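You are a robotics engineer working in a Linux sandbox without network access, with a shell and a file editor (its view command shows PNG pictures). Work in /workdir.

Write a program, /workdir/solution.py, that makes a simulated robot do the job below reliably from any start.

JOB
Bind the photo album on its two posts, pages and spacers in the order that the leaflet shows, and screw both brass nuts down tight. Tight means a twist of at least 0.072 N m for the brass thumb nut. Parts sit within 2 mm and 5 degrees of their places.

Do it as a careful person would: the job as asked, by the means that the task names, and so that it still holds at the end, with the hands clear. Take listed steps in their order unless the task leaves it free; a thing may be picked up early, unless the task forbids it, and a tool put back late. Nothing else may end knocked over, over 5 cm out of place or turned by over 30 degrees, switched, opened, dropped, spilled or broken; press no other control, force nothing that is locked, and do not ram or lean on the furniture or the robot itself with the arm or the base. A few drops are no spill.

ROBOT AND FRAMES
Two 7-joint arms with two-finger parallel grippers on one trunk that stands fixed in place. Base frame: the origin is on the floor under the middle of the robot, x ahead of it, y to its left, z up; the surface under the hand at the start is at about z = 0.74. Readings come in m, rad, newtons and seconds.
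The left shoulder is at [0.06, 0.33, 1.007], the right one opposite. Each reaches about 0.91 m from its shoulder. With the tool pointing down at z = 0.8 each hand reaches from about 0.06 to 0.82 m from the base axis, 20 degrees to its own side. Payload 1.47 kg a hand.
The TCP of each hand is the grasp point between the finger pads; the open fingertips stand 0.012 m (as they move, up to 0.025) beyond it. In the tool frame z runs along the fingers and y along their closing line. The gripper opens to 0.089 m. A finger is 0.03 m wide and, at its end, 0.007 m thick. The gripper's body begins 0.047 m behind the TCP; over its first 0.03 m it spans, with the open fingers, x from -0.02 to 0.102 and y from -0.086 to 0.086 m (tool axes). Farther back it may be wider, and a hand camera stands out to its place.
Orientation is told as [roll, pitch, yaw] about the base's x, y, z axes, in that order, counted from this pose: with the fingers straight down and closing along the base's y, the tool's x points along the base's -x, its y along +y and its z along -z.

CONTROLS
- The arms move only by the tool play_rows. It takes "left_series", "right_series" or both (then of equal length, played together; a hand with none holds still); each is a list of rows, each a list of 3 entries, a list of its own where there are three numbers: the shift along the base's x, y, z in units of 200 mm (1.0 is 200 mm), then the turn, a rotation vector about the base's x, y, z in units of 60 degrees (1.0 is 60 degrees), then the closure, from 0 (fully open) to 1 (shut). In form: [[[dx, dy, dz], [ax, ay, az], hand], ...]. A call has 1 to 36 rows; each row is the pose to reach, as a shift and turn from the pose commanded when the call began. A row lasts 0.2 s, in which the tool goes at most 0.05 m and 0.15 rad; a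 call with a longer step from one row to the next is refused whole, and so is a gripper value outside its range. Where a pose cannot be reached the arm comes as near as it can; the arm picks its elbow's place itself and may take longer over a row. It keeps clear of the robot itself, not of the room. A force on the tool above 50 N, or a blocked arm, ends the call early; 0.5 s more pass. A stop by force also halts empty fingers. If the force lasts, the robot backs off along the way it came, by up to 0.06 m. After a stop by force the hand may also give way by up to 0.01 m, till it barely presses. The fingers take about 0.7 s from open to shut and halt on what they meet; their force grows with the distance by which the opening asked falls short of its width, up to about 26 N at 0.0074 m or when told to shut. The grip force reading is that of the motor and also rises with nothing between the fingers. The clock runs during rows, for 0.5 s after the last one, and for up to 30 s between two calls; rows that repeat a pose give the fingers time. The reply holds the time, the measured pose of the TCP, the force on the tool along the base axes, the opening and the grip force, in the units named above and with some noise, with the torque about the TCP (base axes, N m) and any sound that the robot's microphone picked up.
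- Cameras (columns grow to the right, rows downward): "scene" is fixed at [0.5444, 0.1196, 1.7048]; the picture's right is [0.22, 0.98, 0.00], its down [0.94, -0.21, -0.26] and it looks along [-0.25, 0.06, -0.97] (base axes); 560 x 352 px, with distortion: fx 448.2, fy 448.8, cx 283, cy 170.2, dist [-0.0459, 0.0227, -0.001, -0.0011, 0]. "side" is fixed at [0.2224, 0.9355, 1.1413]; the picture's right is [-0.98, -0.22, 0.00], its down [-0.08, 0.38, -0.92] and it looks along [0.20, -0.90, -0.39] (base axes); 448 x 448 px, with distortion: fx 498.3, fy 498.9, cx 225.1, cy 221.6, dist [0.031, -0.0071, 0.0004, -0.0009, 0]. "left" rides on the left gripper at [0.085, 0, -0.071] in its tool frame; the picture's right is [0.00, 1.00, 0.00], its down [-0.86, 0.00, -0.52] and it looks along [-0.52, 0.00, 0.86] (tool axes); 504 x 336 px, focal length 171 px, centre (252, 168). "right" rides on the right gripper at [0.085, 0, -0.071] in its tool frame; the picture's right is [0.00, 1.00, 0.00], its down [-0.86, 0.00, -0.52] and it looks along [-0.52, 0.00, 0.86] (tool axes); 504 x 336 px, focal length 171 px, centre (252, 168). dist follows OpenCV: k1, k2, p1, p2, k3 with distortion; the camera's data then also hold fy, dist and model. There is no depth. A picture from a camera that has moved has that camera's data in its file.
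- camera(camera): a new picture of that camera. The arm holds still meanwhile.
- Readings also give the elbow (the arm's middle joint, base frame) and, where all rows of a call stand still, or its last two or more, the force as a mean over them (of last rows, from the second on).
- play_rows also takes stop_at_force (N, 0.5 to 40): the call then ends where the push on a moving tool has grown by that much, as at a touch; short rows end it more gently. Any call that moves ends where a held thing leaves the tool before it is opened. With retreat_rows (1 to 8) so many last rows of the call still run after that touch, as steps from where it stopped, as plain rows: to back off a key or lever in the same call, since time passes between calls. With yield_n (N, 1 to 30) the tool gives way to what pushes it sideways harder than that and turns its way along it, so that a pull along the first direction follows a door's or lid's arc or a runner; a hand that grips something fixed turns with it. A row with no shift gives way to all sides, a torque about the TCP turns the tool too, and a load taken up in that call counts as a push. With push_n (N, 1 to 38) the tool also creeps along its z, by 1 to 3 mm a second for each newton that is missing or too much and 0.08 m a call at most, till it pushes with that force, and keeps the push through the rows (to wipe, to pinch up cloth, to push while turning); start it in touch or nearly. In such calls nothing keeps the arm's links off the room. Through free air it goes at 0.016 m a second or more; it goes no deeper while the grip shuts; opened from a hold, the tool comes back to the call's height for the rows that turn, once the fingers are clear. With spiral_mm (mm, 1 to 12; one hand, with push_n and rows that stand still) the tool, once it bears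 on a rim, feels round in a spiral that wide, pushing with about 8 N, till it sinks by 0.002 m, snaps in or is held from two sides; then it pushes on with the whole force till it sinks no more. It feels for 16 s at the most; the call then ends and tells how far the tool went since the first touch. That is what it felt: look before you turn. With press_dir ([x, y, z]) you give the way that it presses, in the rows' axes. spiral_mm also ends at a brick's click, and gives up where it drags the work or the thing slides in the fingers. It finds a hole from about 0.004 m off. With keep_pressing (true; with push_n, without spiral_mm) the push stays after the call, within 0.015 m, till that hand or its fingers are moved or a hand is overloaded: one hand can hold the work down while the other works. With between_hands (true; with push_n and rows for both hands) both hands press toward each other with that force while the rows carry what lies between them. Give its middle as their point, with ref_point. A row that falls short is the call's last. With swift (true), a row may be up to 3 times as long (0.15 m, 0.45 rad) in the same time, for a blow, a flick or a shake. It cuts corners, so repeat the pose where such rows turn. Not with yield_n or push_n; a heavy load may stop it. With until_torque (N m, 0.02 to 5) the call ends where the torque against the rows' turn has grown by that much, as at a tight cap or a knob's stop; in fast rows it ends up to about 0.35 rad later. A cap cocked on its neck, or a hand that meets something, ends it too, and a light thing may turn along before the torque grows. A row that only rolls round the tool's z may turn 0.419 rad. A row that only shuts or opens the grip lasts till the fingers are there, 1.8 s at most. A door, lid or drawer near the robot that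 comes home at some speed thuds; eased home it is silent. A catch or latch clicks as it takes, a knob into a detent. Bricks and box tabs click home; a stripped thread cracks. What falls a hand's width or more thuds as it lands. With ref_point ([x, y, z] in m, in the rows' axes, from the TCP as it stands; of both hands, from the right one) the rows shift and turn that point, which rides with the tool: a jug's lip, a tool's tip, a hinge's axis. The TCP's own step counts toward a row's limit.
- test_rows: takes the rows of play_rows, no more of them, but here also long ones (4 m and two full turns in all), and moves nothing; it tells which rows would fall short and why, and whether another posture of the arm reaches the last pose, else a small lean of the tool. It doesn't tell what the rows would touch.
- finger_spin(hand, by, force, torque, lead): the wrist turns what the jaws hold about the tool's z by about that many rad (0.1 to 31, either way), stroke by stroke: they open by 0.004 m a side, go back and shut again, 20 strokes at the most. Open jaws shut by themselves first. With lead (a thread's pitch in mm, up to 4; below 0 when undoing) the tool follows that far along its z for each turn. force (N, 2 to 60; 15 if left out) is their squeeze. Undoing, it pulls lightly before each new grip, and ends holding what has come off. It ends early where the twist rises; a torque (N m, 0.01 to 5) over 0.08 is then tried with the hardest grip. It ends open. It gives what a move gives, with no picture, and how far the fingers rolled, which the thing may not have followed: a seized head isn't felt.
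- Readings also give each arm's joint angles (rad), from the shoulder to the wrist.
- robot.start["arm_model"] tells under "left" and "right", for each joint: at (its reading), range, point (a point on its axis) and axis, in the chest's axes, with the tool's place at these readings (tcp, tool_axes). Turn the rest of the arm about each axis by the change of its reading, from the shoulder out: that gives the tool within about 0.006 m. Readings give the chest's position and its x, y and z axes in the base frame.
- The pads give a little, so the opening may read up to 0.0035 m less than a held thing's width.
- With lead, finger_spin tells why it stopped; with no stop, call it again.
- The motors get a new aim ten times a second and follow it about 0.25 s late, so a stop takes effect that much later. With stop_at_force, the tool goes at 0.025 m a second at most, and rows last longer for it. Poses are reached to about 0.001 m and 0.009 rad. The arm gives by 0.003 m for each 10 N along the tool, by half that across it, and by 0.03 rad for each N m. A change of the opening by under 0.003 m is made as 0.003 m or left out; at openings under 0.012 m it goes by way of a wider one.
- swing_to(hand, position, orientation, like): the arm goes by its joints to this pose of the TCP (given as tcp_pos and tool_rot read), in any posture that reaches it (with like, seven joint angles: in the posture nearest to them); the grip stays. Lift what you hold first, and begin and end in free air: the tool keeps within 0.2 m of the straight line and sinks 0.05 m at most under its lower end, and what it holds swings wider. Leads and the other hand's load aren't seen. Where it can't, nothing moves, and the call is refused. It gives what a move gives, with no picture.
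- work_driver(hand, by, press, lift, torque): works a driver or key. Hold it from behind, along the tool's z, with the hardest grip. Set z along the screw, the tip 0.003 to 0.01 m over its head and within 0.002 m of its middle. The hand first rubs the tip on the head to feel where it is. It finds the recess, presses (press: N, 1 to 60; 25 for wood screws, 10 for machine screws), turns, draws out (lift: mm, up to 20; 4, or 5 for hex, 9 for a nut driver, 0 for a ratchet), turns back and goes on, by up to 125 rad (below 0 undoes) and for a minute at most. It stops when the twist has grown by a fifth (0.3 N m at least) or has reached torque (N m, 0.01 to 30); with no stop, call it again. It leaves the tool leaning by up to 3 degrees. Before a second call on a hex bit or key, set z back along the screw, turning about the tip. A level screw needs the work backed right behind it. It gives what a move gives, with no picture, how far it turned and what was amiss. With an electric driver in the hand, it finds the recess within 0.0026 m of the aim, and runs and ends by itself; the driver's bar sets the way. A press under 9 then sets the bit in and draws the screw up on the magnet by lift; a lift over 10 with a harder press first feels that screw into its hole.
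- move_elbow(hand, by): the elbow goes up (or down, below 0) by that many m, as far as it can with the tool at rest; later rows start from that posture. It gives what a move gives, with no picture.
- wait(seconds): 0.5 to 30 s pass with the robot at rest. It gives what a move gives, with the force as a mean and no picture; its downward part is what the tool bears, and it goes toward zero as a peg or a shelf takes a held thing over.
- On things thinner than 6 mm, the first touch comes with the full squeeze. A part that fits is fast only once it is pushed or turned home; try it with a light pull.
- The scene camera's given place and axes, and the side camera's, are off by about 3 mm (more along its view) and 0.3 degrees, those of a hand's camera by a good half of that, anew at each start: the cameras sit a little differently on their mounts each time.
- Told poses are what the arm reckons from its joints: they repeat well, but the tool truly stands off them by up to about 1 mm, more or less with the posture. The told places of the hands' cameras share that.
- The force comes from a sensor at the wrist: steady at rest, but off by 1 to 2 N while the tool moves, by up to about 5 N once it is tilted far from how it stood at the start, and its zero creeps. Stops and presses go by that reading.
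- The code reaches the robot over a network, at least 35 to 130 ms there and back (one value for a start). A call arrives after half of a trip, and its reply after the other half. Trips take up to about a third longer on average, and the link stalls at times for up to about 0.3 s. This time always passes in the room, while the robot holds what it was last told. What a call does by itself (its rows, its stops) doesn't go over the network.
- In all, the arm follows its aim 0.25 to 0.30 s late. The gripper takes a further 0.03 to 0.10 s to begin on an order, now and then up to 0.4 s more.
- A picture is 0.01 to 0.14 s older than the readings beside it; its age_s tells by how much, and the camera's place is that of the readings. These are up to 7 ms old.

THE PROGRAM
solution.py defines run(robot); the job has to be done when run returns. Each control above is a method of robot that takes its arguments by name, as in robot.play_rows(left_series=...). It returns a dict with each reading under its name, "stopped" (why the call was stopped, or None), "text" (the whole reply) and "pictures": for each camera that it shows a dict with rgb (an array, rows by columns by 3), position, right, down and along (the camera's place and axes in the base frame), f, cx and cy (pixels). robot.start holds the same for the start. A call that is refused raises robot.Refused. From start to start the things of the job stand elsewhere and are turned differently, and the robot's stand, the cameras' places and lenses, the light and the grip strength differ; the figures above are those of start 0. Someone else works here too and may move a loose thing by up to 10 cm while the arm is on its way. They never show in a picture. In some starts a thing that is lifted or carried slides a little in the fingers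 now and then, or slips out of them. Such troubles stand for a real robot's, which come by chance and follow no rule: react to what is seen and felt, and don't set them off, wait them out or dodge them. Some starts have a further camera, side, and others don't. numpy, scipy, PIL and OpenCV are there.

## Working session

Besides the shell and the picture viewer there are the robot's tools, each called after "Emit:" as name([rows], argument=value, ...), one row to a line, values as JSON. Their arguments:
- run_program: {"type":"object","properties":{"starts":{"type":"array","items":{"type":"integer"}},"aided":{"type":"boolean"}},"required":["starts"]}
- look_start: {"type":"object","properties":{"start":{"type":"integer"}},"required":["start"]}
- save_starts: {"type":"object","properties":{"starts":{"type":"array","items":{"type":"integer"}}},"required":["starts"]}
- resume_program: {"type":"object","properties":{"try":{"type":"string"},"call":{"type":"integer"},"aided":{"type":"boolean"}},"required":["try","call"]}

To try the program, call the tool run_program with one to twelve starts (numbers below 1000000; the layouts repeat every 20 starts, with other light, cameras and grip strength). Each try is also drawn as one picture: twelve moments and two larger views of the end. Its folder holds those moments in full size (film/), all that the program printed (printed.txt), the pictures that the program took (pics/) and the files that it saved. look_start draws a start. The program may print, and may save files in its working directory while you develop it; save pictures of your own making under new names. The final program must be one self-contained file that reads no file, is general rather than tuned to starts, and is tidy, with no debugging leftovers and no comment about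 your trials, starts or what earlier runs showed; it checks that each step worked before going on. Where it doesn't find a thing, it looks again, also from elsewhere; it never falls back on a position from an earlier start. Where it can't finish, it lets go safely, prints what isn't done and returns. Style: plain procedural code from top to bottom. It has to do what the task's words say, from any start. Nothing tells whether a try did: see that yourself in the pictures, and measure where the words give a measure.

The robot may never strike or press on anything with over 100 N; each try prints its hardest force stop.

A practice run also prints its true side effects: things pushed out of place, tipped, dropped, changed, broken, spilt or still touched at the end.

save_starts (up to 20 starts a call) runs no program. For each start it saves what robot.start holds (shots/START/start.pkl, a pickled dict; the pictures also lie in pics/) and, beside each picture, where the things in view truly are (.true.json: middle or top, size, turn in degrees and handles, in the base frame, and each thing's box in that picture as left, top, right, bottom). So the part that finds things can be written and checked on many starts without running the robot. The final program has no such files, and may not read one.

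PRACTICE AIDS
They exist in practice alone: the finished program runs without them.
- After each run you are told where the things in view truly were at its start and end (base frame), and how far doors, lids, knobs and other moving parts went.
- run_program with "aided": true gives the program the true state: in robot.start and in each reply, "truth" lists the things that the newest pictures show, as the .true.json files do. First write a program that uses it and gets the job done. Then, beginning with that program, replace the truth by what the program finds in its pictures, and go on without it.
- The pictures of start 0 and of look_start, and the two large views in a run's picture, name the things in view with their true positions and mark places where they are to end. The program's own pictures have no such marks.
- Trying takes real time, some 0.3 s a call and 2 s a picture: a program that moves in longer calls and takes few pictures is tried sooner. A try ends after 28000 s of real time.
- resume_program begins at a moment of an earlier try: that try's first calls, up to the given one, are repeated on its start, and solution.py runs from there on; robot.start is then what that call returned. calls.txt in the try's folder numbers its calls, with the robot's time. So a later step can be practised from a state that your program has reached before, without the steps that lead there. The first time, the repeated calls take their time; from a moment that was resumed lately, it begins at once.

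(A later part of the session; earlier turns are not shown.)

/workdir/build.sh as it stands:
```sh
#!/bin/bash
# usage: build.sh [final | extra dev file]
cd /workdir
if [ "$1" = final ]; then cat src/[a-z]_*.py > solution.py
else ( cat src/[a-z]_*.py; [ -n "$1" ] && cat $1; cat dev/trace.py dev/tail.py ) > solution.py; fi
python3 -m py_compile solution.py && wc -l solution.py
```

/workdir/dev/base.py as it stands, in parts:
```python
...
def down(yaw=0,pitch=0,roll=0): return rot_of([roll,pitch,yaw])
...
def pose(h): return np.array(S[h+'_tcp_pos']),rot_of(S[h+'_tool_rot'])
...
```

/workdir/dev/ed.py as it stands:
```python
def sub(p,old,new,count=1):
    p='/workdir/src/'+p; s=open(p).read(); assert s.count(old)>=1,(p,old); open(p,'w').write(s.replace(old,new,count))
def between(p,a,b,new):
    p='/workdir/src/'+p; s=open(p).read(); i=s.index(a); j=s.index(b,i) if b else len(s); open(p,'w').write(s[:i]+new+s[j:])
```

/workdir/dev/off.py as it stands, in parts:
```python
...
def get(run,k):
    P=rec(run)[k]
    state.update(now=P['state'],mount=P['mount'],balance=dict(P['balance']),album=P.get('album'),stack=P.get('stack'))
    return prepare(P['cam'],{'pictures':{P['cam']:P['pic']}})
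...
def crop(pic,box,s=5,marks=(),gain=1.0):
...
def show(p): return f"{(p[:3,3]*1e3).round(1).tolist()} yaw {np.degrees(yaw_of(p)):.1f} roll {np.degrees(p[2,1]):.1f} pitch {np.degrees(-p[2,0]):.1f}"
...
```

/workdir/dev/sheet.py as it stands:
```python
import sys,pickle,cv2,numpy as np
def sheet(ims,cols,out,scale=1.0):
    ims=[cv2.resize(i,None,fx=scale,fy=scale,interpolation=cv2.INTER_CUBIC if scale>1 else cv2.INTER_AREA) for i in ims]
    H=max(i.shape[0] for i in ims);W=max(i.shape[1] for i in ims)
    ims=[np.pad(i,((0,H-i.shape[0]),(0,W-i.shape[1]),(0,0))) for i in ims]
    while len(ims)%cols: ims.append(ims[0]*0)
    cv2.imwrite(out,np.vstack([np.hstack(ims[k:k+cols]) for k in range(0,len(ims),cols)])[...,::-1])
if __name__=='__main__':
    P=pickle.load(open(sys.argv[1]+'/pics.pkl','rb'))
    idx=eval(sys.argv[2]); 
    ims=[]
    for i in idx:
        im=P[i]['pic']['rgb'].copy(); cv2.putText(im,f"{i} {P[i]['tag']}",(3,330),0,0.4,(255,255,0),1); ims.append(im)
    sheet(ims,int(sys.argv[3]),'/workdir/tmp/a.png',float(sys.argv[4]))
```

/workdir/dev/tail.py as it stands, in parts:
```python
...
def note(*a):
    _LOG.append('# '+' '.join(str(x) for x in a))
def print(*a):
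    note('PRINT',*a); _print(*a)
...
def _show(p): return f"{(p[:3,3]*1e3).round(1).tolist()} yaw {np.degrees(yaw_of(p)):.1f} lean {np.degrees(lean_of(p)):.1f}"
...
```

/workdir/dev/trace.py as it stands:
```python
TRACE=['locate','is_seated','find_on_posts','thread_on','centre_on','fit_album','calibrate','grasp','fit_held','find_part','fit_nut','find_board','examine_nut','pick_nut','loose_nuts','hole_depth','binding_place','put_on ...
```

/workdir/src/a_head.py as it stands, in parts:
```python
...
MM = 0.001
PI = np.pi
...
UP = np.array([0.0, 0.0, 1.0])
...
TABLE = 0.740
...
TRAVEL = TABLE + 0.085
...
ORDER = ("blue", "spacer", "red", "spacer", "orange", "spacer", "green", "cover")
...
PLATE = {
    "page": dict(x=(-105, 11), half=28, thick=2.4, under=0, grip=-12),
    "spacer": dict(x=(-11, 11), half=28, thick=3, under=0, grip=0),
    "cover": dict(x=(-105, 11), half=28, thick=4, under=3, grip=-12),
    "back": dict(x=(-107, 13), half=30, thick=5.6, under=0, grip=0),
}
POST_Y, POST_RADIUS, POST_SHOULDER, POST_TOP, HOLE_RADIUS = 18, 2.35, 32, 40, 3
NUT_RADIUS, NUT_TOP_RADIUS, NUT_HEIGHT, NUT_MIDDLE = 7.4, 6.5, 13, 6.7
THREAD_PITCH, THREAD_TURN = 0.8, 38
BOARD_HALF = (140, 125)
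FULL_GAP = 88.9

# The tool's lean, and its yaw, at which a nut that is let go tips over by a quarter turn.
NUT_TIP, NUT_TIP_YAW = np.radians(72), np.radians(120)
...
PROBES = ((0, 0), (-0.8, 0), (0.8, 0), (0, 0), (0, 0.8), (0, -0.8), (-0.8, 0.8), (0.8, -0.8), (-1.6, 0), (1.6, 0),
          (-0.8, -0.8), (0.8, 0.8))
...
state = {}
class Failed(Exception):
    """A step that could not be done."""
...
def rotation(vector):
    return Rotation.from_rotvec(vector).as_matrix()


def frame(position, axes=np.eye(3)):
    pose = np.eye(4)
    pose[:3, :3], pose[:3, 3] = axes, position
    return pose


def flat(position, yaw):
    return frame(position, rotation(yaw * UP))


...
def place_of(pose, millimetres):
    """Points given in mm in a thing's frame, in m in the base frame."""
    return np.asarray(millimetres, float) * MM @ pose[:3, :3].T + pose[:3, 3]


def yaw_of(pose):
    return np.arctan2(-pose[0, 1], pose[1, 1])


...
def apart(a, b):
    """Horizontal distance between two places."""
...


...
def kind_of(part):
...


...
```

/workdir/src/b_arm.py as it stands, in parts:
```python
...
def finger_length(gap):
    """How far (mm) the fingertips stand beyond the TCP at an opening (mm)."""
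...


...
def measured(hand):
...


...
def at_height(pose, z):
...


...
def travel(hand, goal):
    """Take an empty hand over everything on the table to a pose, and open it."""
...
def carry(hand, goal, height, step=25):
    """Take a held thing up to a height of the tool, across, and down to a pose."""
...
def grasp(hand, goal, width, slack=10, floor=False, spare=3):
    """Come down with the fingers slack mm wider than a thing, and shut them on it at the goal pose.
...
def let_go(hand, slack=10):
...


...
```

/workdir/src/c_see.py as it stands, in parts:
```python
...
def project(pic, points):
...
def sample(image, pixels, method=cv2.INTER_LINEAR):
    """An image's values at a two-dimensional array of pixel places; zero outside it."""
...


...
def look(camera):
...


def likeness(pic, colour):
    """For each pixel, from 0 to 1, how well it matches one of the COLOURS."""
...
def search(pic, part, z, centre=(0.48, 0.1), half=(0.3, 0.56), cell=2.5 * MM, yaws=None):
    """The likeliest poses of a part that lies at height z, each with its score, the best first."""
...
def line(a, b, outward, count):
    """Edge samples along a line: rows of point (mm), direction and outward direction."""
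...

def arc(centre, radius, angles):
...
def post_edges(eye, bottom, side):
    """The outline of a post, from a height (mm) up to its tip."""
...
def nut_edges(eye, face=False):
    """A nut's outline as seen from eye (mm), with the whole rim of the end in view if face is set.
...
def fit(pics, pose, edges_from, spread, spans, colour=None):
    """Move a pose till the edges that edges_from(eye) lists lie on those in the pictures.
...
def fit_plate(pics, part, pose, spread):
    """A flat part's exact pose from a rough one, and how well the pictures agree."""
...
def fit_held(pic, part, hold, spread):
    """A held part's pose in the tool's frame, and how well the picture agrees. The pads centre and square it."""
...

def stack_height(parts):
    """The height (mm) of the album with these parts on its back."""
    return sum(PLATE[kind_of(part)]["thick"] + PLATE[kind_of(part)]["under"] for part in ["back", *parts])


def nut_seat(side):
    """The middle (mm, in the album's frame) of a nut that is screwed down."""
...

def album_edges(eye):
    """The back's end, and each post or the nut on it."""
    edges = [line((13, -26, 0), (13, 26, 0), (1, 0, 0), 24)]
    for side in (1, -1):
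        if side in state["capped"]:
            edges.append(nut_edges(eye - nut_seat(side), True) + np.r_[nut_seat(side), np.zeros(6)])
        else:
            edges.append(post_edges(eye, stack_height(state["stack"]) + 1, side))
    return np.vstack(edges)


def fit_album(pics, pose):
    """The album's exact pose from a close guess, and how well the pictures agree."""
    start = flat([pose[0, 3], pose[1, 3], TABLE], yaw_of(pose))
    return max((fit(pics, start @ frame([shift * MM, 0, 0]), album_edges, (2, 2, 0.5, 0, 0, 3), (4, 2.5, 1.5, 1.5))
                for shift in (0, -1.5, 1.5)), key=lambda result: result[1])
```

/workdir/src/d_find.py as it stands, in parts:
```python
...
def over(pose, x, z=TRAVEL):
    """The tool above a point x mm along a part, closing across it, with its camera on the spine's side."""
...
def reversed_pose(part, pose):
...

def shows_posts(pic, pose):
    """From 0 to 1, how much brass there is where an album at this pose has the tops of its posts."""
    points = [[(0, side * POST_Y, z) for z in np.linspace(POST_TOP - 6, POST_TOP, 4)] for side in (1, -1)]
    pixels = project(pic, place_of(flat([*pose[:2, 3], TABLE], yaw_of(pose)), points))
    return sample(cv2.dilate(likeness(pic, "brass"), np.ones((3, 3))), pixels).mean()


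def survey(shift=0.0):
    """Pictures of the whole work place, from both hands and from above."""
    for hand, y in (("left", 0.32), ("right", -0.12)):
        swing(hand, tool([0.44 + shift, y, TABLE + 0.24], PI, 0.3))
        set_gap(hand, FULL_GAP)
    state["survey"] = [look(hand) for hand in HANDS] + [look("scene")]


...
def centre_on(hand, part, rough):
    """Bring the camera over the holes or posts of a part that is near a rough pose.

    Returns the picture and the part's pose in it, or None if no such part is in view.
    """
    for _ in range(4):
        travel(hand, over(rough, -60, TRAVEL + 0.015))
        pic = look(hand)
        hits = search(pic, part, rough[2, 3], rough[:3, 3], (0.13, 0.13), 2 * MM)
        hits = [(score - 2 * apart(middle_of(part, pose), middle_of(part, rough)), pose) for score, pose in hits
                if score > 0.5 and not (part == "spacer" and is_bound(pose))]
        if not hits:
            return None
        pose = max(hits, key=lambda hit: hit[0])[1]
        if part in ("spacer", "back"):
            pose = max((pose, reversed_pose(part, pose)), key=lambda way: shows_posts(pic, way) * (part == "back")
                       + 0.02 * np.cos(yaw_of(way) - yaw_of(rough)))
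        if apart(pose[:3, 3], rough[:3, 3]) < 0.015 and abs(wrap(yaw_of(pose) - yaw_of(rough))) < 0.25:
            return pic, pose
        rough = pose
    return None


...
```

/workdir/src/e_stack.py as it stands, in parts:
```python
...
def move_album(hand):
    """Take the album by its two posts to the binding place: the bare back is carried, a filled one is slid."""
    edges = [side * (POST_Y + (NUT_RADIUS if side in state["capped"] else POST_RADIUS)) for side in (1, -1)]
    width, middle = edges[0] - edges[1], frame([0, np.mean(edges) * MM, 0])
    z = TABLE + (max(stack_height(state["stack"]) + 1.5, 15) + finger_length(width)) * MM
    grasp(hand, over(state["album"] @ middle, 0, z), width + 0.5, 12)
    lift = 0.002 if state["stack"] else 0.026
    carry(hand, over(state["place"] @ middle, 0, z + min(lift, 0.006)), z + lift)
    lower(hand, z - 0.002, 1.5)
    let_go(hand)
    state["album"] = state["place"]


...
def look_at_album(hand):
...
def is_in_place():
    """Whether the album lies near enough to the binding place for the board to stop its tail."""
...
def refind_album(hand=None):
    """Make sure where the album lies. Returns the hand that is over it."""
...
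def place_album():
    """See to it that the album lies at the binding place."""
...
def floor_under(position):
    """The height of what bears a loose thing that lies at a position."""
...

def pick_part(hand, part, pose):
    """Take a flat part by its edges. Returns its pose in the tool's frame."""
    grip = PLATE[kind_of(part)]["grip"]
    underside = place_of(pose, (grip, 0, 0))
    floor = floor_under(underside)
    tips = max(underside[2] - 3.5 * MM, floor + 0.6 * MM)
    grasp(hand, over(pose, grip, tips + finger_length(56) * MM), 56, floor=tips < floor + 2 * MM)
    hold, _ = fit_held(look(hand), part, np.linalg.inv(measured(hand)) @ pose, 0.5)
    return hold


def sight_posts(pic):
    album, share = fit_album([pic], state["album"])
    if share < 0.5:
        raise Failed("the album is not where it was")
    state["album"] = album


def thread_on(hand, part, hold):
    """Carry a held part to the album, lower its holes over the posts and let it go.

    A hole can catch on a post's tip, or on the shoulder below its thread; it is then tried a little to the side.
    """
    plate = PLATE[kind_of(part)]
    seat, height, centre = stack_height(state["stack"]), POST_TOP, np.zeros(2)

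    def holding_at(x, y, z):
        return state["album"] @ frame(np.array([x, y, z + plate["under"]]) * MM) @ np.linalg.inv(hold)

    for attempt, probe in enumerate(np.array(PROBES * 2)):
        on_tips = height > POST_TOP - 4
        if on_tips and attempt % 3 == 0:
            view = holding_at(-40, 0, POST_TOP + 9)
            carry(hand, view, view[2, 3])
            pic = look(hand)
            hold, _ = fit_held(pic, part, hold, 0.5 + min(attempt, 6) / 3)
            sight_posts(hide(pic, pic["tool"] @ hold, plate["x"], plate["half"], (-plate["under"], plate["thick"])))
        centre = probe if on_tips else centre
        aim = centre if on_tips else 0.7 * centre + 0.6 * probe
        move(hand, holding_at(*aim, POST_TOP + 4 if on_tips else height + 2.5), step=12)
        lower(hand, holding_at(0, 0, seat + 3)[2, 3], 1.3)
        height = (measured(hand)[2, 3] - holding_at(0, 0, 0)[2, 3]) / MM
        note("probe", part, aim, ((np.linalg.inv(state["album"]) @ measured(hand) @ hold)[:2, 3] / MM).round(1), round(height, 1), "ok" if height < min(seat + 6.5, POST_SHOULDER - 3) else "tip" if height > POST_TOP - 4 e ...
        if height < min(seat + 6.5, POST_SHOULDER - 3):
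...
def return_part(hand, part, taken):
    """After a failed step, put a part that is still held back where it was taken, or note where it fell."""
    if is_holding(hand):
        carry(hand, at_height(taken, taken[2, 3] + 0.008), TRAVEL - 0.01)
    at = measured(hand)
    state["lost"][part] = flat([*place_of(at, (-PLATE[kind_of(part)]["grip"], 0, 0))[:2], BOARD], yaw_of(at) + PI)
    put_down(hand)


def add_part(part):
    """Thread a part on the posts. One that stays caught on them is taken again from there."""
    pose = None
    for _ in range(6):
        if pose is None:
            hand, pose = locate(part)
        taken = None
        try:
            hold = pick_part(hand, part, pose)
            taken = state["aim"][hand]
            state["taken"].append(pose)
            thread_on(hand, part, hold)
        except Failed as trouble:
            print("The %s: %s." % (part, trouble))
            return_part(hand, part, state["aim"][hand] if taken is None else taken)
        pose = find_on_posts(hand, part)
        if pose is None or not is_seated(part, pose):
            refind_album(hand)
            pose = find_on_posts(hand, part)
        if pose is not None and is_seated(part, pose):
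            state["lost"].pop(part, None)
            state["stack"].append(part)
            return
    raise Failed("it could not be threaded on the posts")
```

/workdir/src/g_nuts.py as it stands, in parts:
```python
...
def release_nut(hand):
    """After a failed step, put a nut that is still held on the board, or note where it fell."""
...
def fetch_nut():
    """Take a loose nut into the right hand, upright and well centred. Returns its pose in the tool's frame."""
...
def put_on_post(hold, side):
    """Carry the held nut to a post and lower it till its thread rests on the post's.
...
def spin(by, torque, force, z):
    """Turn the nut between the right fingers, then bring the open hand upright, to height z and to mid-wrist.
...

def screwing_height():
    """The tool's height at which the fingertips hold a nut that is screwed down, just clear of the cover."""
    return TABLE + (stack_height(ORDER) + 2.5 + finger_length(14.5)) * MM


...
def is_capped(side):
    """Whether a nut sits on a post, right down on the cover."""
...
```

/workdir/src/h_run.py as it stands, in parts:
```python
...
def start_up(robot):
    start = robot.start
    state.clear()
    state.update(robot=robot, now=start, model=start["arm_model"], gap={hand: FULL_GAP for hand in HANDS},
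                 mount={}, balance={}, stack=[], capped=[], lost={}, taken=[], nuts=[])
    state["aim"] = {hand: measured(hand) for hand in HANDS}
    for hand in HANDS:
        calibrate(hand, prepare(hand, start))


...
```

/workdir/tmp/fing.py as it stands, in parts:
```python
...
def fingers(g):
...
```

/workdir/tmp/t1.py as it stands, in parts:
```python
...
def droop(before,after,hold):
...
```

```bash
cd /workdir; f=runs/031_start9/log.txt; n=$(grep -n "PRINT The album: the fingers" $f | cut -d: -f1); sed -n "$((n-22)),$((n+14))p" $f | grep -v "^ *>" | cut -c1-230 ; cat dev/ed.py
```

```text
['stopped', 'text', 'taken', 'truth', 'pictures']taken
5 t10.4 camera look<survey<find_boards<set_out {'camera': 'left'} PIC0
6 t10.4 camera look<survey<find_boards<set_out {'camera': 'right'} PIC1
7 t10.4 camera look<survey<find_boards<set_out {'camera': 'scene'} PIC2
# find_board [] -> [440.1, 285.1, 748.0] yaw 0.2 lean 0.0
# find_board [] -> [440.4, -135.9, 748.0] yaw 0.1 lean 0.0
# binding_place [] -> [406.0, 91.2, 740.0] yaw -19.8 lean 0.0
8 t13.9 swing_to swing<park<make_room<travel<centre_on<find_part  R p[399.8, -300.5, 910.0] r[0.003, 0.0, -3.14] F[0.0, 0.3, 0.0] T[-0.04, 0.01, 0.01] w88.8 g0.1 j3=0.19 j7=0.02
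9 t15.7 swing_to swing<travel<centre_on<find_part<locate<refind_album  L p[467.5, 51.7, 874.3] r[0.0, -0.002, 3.013] F[-0.2, 0.1, -0.3] T[-0.02, -0.01, 0.01] w88.8 g0.0 j3=0.00 j7=0.47
10 t17.0 play_rows move<travel<centre_on<find_part<locate<refind_album  L p[468.1, 52.7, 840.1] r[-0.001, -0.003, 3.007] F[0.1, 0.0, -0.1] T[0.01, 0.02, 0.0] w88.8 g0.1 j3=0.00 j7=0.46 E[0.1, -0.1, 0.1]
11 t17.0 camera look<centre_on<find_part<locate<refind_album<place_album {'camera': 'left'} PIC3
# centre_on ['left', 'back'] -> (pic, [527.5, 47.0, 740.0] yaw -7.5 lean 0.0)
12 t18.6 play_rows move<find_part<locate<refind_album<place_album<set_out  L p[501.4, 49.8, 820.4] r[-0.003, 0.003, 2.963] F[0.1, 0.0, -0.1] T[0.0, 0.02, 0.0] w88.8 g0.0 j3=-0.00 j7=0.39 E[0.1, -0.2, 0.4]
13 t18.6 camera look<find_part<locate<refind_album<place_album<set_out {'camera': 'left'} PIC4
# find_part ['left', 'back'] -> [525.7, 45.6, 738.6] yaw -10.3 lean 0.1 | true [433.7, 63.2, 760.0] yaw 170.0 lean 0.0 tilt 0
# locate ['back'] -> (left, [525.7, 45.6, 738.6] yaw -10.3 lean 0.1)
14 t19.9 play_rows move<grasp<move_album<place_album<set_out  L p[525.8, 46.4, 820.0] r[-0.003, 0.003, 2.965] F[0.1, 0.0, 0.0] T[-0.01, 0.0, 0.0] w52.8 g0.0 j3=-0.00 j7=0.37 E[0.1, 0.8, -0.1]
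15 t21.3 play_rows move<grasp<move_album<place_album<set_out  L p[525.6, 45.3, 790.8] r[0.004, 0.0, 2.963] F[0.2, 0.0, -0.1] T[0.0, 0.04, 0.0] w52.8 g0.1 j3=0.00 j7=0.37 E[-0.1, -0.3, -0.2]
16 t23.4 play_rows move<lower<grasp<move_album<place_album<set_out {'stop_at_force': 3.0} L p[525.7, 45.1, 778.8] r[0.004, 0.0, 2.963] F[0.1, -0.1, -0.1] T[0.02, 0.02, 0.0] w52.8 g0.1 j3=0.00 j7=0.37 E[0.1, -0.4, -0.2]
17 t24.9 play_rows set_gap<grasp<move_album<place_album<set_out  L p[525.7, 45.1, 778.9] r[0.004, 0.0, 2.963] F[0.2, -0.1, -0.1] T[0.02, 0.04, 0.01] w44.0 g0.0 j3=0.00 j7=0.37 E[0.0, -0.3, -0.0]
18 t26.4 play_rows set_gap<grasp<move_album<place_album<set_out  L p[525.7, 45.1, 778.9] r[0.004, 0.0, 2.963] F[0.2, 0.0, -0.2] T[0.01, 0.03, 0.0] w32.8 g0.1 j3=0.00 j7=0.37 E[0.0, -0.3, -0.0]
# grasp ['left'] FAILED the fingers missed what they were to take
# PRINT The album: the fingers missed what they were to take.
19 t27.9 play_rows set_gap<let_go<put_down<place_album<set_out  L p[525.7, 45.1, 778.9] r[0.004, 0.0, 2.963] F[0.0, 0.1, -0.2] T[-0.01, 0.0, 0.0] w42.8 g0.1 j3=0.00 j7=0.37 E[0.0, -0.3, -0.0]
20 t29.7 play_rows move<rise<let_go<put_down<place_album<set_out  L p[525.9, 45.7, 825.0] r[0.004, 0.0, 2.963] F[0.1, 0.0, -0.4] T[0.0, 0.01, -0.01] w42.8 g0.1 j3=0.00 j7=0.37 E[0.2, 0.3, 0.0]
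21 t30.8 play_rows move<travel<look_at_album<measure_album<refind_album<place_album  L p[515.6, 47.0, 830.5] r[0.004, 0.0, 2.965] F[0.1, 0.1, -0.2] T[-0.02, 0.02, 0.0] w88.8 g0.1 j3=0.01 j7=0.38 E[-0.3, 0.1, 0.5]
22 t30.8 camera look<look_at_album<measure_album<refind_album<place_album<set_out {'camera': 'left'} PIC5
23 t32.3 play_rows move<travel<look_at_album<measure_album<refind_album<place_album  L p[471.7, 55.0, 829.7] r[-0.004, -0.002, 2.966] F[0.1, 0.2, -0.3] T[-0.02, 0.02, 0.0] w88.8 g0.0 j3=0.02 j7=0.42 E[0.1, 0.1, -0.3]
24 t32.3 camera look<look_at_album<measure_album<refind_album<place_album<set_out {'camera': 'left'} PIC6
# fit_album [] -> ([525.8, 44.3, 740.1] yaw -10.1 lean 0.0, 0.3939) | true [433.7, 63.2, 760.0] yaw 170.0 lean 0.0 tilt 0
# measure_album ['left'] -> False
25 t33.6 play_rows move<travel<centre_on<find_album<refind_album<place_album  L p[466.4, 55.6, 840.0] r[-0.004, -0.002, 2.966] F[0.3, 0.3, -0.5] T[-0.03, 0.05, 0.0] w88.8 g0.0 j3=0.02 j7=0.43 E[-0.3, -0.2, 0.0]
26 t33.6 camera look<centre_on<find_album<refind_album<place_album<set_out {'camera': 'left'} PIC7
27 t38.6 play_rows move<travel<centre_on<find_album<refind_album<place_album  L p[489.8, 52.3, 840.2] r[-0.004, -0.002, 0.271] F[0.0, -0.1, -0.6] T[0.01, 0.0, 0.0] w88.8 g0.1 j3=0.38 j7=-2.18 E[-0.6, 0.2, 0.2]
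28 t40.1 play_rows move<travel<centre_on<find_album<refind_album<place_album  L p[494.3, 51.8, 840.4] r[0.003, 0.002, -0.138] F[0.0, 0.2, -0.4] T[-0.03, 0.0, 0.0] w88.8 g0.1 j3=0.40 j7=-2.58 E[0.3, 0.3, 0.4]
29 t40.1 camera look<centre_on<find_album<refind_album<place_album<set_out {'camera': 'left'} PIC8
# centre_on ['left', 'back'] -> (pic, [431.3, 59.6, 740.0] yaw 172.5 lean 0.0)
def sub(p,old,new,count=1):
    p='/workdir/src/'+p; s=open(p).read(); assert s.count(old)>=1,(p,old); open(p,'w').write(s.replace(old,new,count))
def between(p,a,b,new):
    p='/workdir/src/'+p; s=open(p).read(); i=s.index(a); j=s.index(b,i) if b else len(s); open(p,'w').write(s[:i]+new+s[j:])
```

```bash
cd /workdir; cat > tmp/t3.py <<'E'
exec(open('/workdir/dev/off.py').read())
ims=[]
for k in (3,4,7):
    pic=get('031_start9',k)
    T=flat([0.4337,0.0632,TABLE],np.radians(170))
    for P in (flat([0.5275,0.047,TABLE],np.radians(-7.5)),reversed_pose('back',flat([0.5275,0.047,TABLE],np.radians(-7.5))),T):
        print(k,show(P),shows_posts(pic,P), fit_plate([pic],'back',P,(4,4,0,0,0,5))[1])
    pts=[(0,s*POST_Y,z) for z in (34,40) for s in (1,-1)]
    P=reversed_pose('back',flat([0.5275,0.047,TABLE],np.radians(-7.5)))
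    ims.append(crop(pic,(170,110,340,300),3,[(place_of(P,pts),(255,0,0)),(place_of(T,pts),(0,255,0))],1.5))
cv2.imwrite('tmp/a.png',np.hstack(ims)[...,::-1])
E
python3 tmp/t3.py
```

```text
3 [527.5, 47.0, 740.0] yaw -7.5 roll 0.0 pitch -0.0 0.0 0.7089552238805971
3 [434.3, 59.3, 740.0] yaw 172.5 roll 0.0 pitch -0.0 0.03802445 0.7782608695652173
3 [433.7, 63.2, 740.0] yaw 170.0 roll 0.0 pitch -0.0 0.9801276 0.658695652173913
4 [527.5, 47.0, 740.0] yaw -7.5 roll 0.0 pitch -0.0 0.0 0.6043478260869566
4 [434.3, 59.3, 740.0] yaw 172.5 roll 0.0 pitch -0.0 0.02843335 0.5608695652173913
4 [433.7, 63.2, 740.0] yaw 170.0 roll 0.0 pitch -0.0 0.7689854 0.5608695652173913
7 [527.5, 47.0, 740.0] yaw -7.5 roll 0.0 pitch -0.0 0.0 0.7014925373134329
7 [434.3, 59.3, 740.0] yaw 172.5 roll 0.0 pitch -0.0 0.09486581 0.7782608695652173
7 [433.7, 63.2, 740.0] yaw 170.0 roll 0.0 pitch -0.0 0.9304155 0.5934782608695652
```

View /workdir/tmp/a.png

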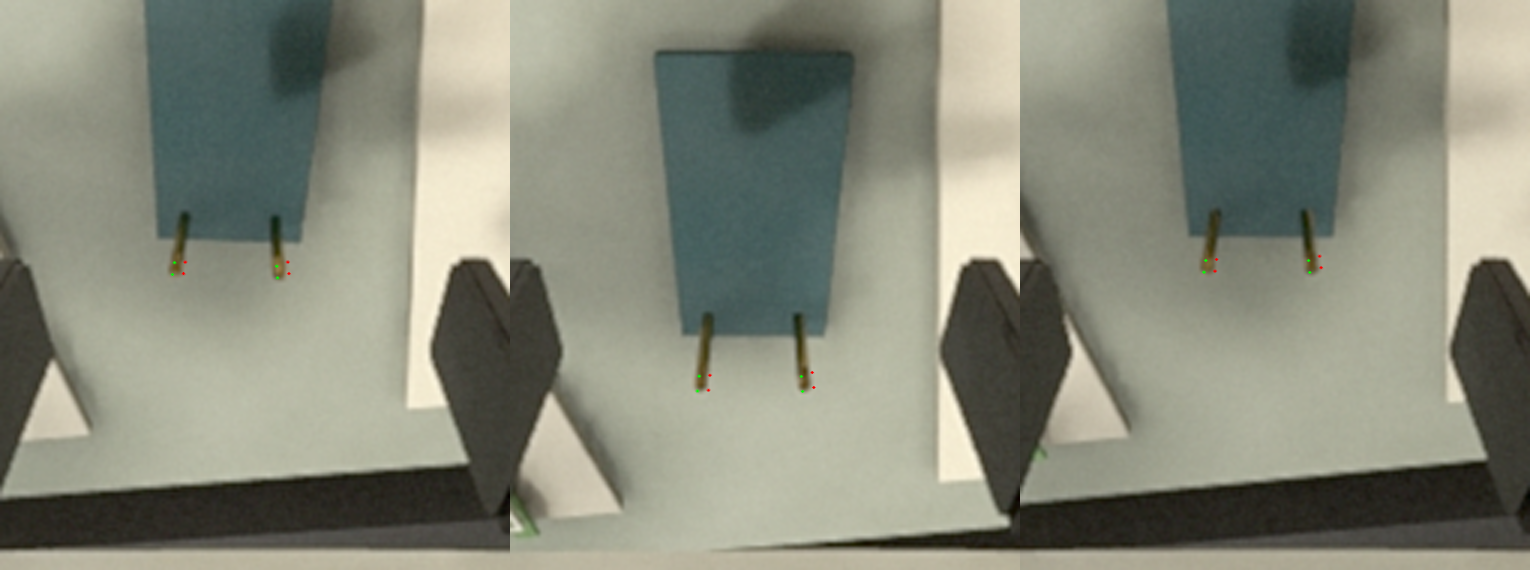

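```bash
cd /workdir; cat > tmp/ed1.py <<'E'
import sys; sys.path.insert(0,'/workdir/dev')
from ed import *
between('d_find.py','def shows_posts','def survey','''def shows_posts(pic, pose):
    """From 0 to 1, how much brass there is about where an album at this pose has the tops of its posts."""
    album, brass = flat([*pose[:2, 3], TABLE], yaw_of(pose)), cv2.blur(likeness(pic, "brass"), (3, 3))
    points = [[(x, side * POST_Y + y, POST_TOP - 3) for x in range(-6, 7) for y in range(-8, 9)] for side in (1, -1)]
    return sample(brass, project(pic, place_of(album, points))).max(1).mean()


''')
sub('d_find.py','+ 0.02 * np.cos','+ 0.05 * np.cos')
sub('c_see.py','def stack_height(parts):','''def droop(before, after, hold):
    """By how much (rad) the tail of a held part has sunk between two pictures, going by the pattern on its face."""
    face = [[(x, y, 3) for x in range(-104, -24, 2)] for y in range(-22, 23, 2)]

    def pattern(pic, pose):
        values = sample(cv2.GaussianBlur(pic["image"], (0, 0), 1), project(pic, place_of(pic["tool"] @ pose, face)))
        values -= values.mean((0, 1))
        return values / np.linalg.norm(values)

    first = pattern(before, hold)
    return max(((first * pattern(after, hold @ frame([x * MM, 0, 0], rotation([0, -angle, 0])))).sum(), angle)
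               for angle in np.radians(np.arange(0, 41, 2)) for x in range(-6, 7, 2))[1]


def stack_height(parts):''')
between('c_see.py','def album_edges','def fit_album','''def album_edges(eye):
    """The back's end, each post that is known to be bare, and each nut that is known to be down."""
    edges = [line((13, -26, 0), (13, 26, 0), (1, 0, 0), 24)]
    for side, post in state["posts"].items():
        if post == "capped":
            edges.append(nut_edges(eye - nut_seat(side), True) + np.r_[nut_seat(side), np.zeros(6)])
        elif post == "bare":
            edges.append(post_edges(eye, stack_height(state["stack"]) + 1, side))
    return np.vstack(edges)


''')
sub('e_stack.py','''NUT_RADIUS if side in state["capped"] else POST_RADIUS)) for side in (1, -1)]''','''POST_RADIUS if state["posts"][side] == "bare" else NUT_RADIUS)) for side in (1, -1)]''')
between('e_stack.py','def pick_part','def sight_posts','''def pick_part(hand, part, pose):
    """Take a flat part by its edges. Returns its pose in the tool's frame, and a picture of it as it was taken."""
    grip = PLATE[kind_of(part)]["grip"]
    underside = place_of(pose, (grip, 0, 0))
    floor = floor_under(underside)
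    tips = max(underside[2] - 3.5 * MM, floor + 0.6 * MM)
    grasp(hand, over(pose, grip, tips + finger_length(56) * MM), 56, floor=tips < floor + 2 * MM)
    pic = look(hand)
    return fit_held(pic, part, np.linalg.inv(measured(hand)) @ pose, 0.5)[0], pic


''')
sub('e_stack.py','def thread_on(hand, part, hold):','def thread_on(hand, part, hold, taken):')
between('e_stack.py','    for attempt, probe in enumerate(np.array(PROBES * 2)):','            hold, _ = fit_held(pic, part, hold, 0.5 + min','''    def view_from(z):
        view = holding_at(-40, 0, z)
        carry(hand, view, view[2, 3])
        pic = look(hand)
        if part != "spacer" and droop(taken, pic, hold) > 0.06:
            raise Failed("it has slid in the fingers")
        return pic

    view_from(CARRY_CLEAR)
    for attempt, probe in enumerate(np.array(PROBES * 2)):
        on_tips = height > POST_TOP - 4
        if on_tips and attempt % 3 == 0:
            pic = view_from(POST_TOP + 9)
''')
sub('e_stack.py','''        carry(hand, at_height(taken, taken[2, 3] + 0.008), TRAVEL - 0.01)''','''        carry(hand, at_height(taken, taken[2, 3] + 0.008), TABLE + (CARRY_CLEAR + 18) * MM)''')
sub('e_stack.py','''            hold = pick_part(hand, part, pose)
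''','''            hold, pic = pick_part(hand, part, pose)
''')
sub('e_stack.py','thread_on(hand, part, hold)\n','thread_on(hand, part, hold, pic)\n')
sub('a_head.py','FULL_GAP = 88.9\n','FULL_GAP = 88.9\nCARRY_CLEAR = 95\n')
sub('h_run.py','stack=[], capped=[], ','stack=[], posts={1: "bare", -1: "bare"}, ')
between('g_nuts.py','def screwing_height',None,'''def screwing_height(lift):
    """The tool's height at which the fingertips hold a nut that is lift mm above the cover, just clear of its foot."""
    return TABLE + (stack_height(ORDER) + lift + 2.5 + finger_length(14.5)) * MM


def run_down(lift):
    """Turn the held nut, lift mm above the cover, till it comes home or should have."""
    for _ in range(10):
        next_lift = max(lift - 5 / (2 * PI) * THREAD_PITCH, 0)
        rolled, home = spin(5, 0.085, 15 if next_lift > 1 else 60, screwing_height(next_lift))
        lift -= rolled / (2 * PI) * THREAD_PITCH
        if home:
            break
    let_go("right")


def nut_lift(side):
    """How far (mm) the nut on a post stands above the cover; None if there is none on it."""
    state["posts"][side] = "unknown"
    refind_album("right")
    pics, seat = look_at_album("right"), state["album"] @ frame(nut_seat(side) * MM)
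    nut, share = max((fit(pics, seat @ frame(lift * MM * UP), lambda eye: nut_edges(eye, True), (1.5, 1.5, 2, 0, 0, 0),
                          (4, 2.5, 1.5)) for lift in (0, 3, 6, 9)), key=lambda result: result[1])
    rim = place_of(nut, [arc(NUT_HEIGHT / 2 * UP, 5, np.arange(16) * PI / 8)[:, :3]])
    teal = np.mean([sample(likeness(pic, "teal"), project(pic, rim)).mean() for pic in pics])
    note("capped", _show(np.linalg.inv(seat) @ nut), share, teal)
    if share > 0.5 and teal < 0.25 and apart(nut[:3, 3], seat[:3, 3]) < 3 * MM:
        return (nut[2, 3] - seat[2, 3]) / MM
    state["posts"][side] = "bare"
    return None


def take_anew(side, lift):
    """Take the nut on a post squarely between the right fingers."""
    goal = over(state["album"] @ frame(nut_seat(side) * MM), 0, screwing_height(lift))
    travel("right", at_height(goal, TRAVEL))
    grasp("right", goal, 14.5, 9)


def add_nut(side):
    """Screw a nut down on a post. One that is left part way is taken again from there."""
    lift = None
    for _ in range(5):
        if lift is None and not is_in_place():
            place_album()
        hold = fetch_nut() if lift is None else None
        try:
            if lift is None:
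                put_on_post(hold, side)
            else:
                take_anew(side, lift)
            run_down(lift or THREAD_LENGTH)
        except Failed as trouble:
            print("A nut: %s." % trouble)
            release_nut("right")
        lift = nut_lift(side)
        if lift is not None and lift < 2:
            state["posts"][side] = "capped"
            return
    raise Failed("it could not be screwed on")


def tighten(side):
    """Take a nut anew and twist it with the hardest grip till the wrist feels well over the twist asked.

    The first twists tried may be more than the pads can pass on; they then slip with the nut as tight as they get it.
    """
    for _ in range(4):
        refind_album("right")
        try:
            take_anew(side, 0)
            tight = any(spin(1.2, torque, 60, screwing_height(0))[1] for torque in (0.125, 0.11, 0.1, 0.09, 0.085, 0.085))
        except Failed as trouble:
            print("A nut: %s." % trouble)
            tight = False
        let_go("right")
        if tight:
            return
    raise Failed("it did not come tight")


''')
sub('a_head.py','THREAD_PITCH, THREAD_TURN = 0.8, 38','THREAD_PITCH, THREAD_LENGTH = 0.8, 4.8')
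E
python3 tmp/ed1.py; grep -n 'capped"\]' src/*; sed -i "s/'put_on_post',/'put_on_post','droop','nut_lift','shows_posts',/" dev/trace.py; ./build.sh
cat > tmp/t4.py <<'E'
exec(open('/workdir/dev/off.py').read())
import re
# bare posts and capped ones: the nut test
for run in ['031_start0','031_start1','031_start5','031_start6','031_start9']:
    L=open(f'/workdir/runs/{run}/log.txt').read().split('\n')
    ks=[int(m.group(1)) for l in L for m in [re.search(r'look<look_at_album<is_capped.*PIC(\d+)',l)] if m]
    for k in ks[::2]:
        pics=[get(run,k),get(run,k+1)]
        for side in (1,-1):
            state['posts']={1:'capped',-1:'bare' if k==ks[0] else 'capped'}; state['posts'][side]='unknown'
            album,sh=fit_album(pics,state['album'])
            seat=album@frame(nut_seat(side)*MM)
            nut,share=max((fit(pics, seat @ frame(lift * MM * UP), lambda eye: nut_edges(eye, True), (1.5, 1.5, 2, 0, 0, 0),(4, 2.5, 1.5)) for lift in (0, 3, 6, 9)), key=lambda result: result[1])
            rim = place_of(nut, [arc(NUT_HEIGHT / 2 * UP, 5, np.arange(16) * PI / 8)[:, :3]])
            teal = np.mean([sample(likeness(pic, "teal"), project(pic, rim)).mean() for pic in pics])
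            print(run,k,side,'album',round(sh,2),((np.linalg.inv(state['album'])@album)[:3,3]/MM).round(1),'nut',((np.linalg.inv(seat)@nut)[:3,3]/MM).round(1),round(share,2),round(teal,2))
E
python3 tmp/t4.py; python3 tmp/t3.py
```

```text
1577 solution.py
031_start0 67 1 album 0.87 [ 0.4 -0.3  0.2] nut [ 0.6 -0.   1.6] 0.76 0.0
031_start0 67 -1 album 0.84 [ 0.4 -0.1  0.3] nut [-0.8  0.3  6.8] 0.26 0.54
031_start0 78 1 album 0.72 [ 0.2 -0.1  0.2] nut [0.1 0.  0.7] 0.72 0.0
031_start0 78 -1 album 0.75 [0.2 0.  0.2] nut [0.5 0.  1.6] 0.7 0.0
031_start1 65 1 album 0.73 [ 0.1 -0.2  0.1] nut [0.3 0.2 1.2] 0.73 0.0
031_start1 65 -1 album 0.78 [0.1 0.1 0.2] nut [-1.   0.   8.4] 0.32 0.9
031_start1 73 1 album 0.79 [ 0.1  0.1 -0. ] nut [0.4 0.1 1.8] 0.81 0.0
031_start1 73 -1 album 0.83 [0.1 0.4 0.1] nut [ 0.1 -0.3 -0.1] 0.71 0.0
031_start5 65 1 album 0.74 [ 0.1 -0.2  0.1] nut [0.  0.5 0.2] 0.76 0.0
031_start5 65 -1 album 0.79 [0.1 0.3 0.1] nut [-0.2  0.1  3.3] 0.4 0.65
031_start5 74 1 album 0.8 [ 0.1 -0.3  0.1] nut [-0.1  0.5 -0.3] 0.76 0.0
031_start5 74 -1 album 0.79 [0.1 0.2 0. ] nut [ 0.3 -0.4  0.6] 0.82 0.0
031_start6 64 1 album 0.73 [-0.1 -0.4 -0.1] nut [0.2 0.2 1.9] 0.77 0.0
031_start6 64 -1 album 0.79 [-0.1  0.1  0.1] nut [-1.6 -0.3  6.5] 0.19 0.65
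031_start6 72 1 album 0.82 [-0.1 -0.4 -0.4] nut [-0.2  0.7 -0.5] 0.85 0.0
031_start6 72 -1 album 0.82 [-0.2  0.3 -0.4] nut [-0.1 -0.8 -0.4] 0.86 0.0
031_start9 70 1 album 0.69 [-0.1 -0.8  0.3] nut [ 0.1  0.7 -0.9] 0.78 0.0
031_start9 70 -1 album 0.75 [-0.1 -0.1  0. ] nut [ 0.  -1.  -0.6] 0.26 0.78
031_start9 94 1 album 0.8 [ 0.2 -0.3  0.3] nut [-0.6  0.5 -1.7] 0.8 0.0
031_start9 94 -1 album 0.84 [0.2 0.  0.3] nut [-0.5 -0.4 -1.8] 0.78 0.0
3 [527.5, 47.0, 740.0] yaw -7.5 roll 0.0 pitch -0.0 0.0 0.7089552238805971
3 [434.3, 59.3, 740.0] yaw 172.5 roll 0.0 pitch -0.0 0.7250613 0.7782608695652173
3 [433.7, 63.2, 740.0] yaw 170.0 roll 0.0 pitch -0.0 0.7005223 0.658695652173913
4 [527.5, 47.0, 740.0] yaw -7.5 roll 0.0 pitch -0.0 0.0 0.6043478260869566
4 [434.3, 59.3, 740.0] yaw 172.5 roll 0.0 pitch -0.0 0.66248417 0.5608695652173913
4 [433.7, 63.2, 740.0] yaw 170.0 roll 0.0 pitch -0.0 0.6629024 0.5608695652173913
7 [527.5, 47.0, 740.0] yaw -7.5 roll 0.0 pitch -0.0 0.0 0.7014925373134329
7 [434.3, 59.3, 740.0] yaw 172.5 roll 0.0 pitch -0.0 0.7661513 0.7782608695652173
7 [433.7, 63.2, 740.0] yaw 170.0 roll 0.0 pitch -0.0 0.794273 0.5934782608695652
```

```bash
cd /workdir; cat > tmp/ed1.py <<'E'
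import sys; sys.path.insert(0,'/workdir/dev')
from ed import *
sub('g_nuts.py','''    """Turn the held nut, lift mm above the cover, till it comes home or should have."""''','''    """Turn the held nut, lift mm above the cover, till it should be home. Tells whether that was felt."""''')
sub('g_nuts.py','''            break
    let_go("right")
''','''            break
    let_go("right")
    return home
''')
sub('g_nuts.py','''            run_down(lift or THREAD_LENGTH)
        except Failed as trouble:
            print("A nut: %s." % trouble)
''','''            home = run_down(lift or THREAD_LENGTH)
        except Failed as trouble:
            print("A nut: %s." % trouble)
            home = False
''')
sub('g_nuts.py','lift < 2:','lift < (4 if home else 2):')
E
python3 tmp/ed1.py; ./build.sh
```

```text
1579 solution.py
```

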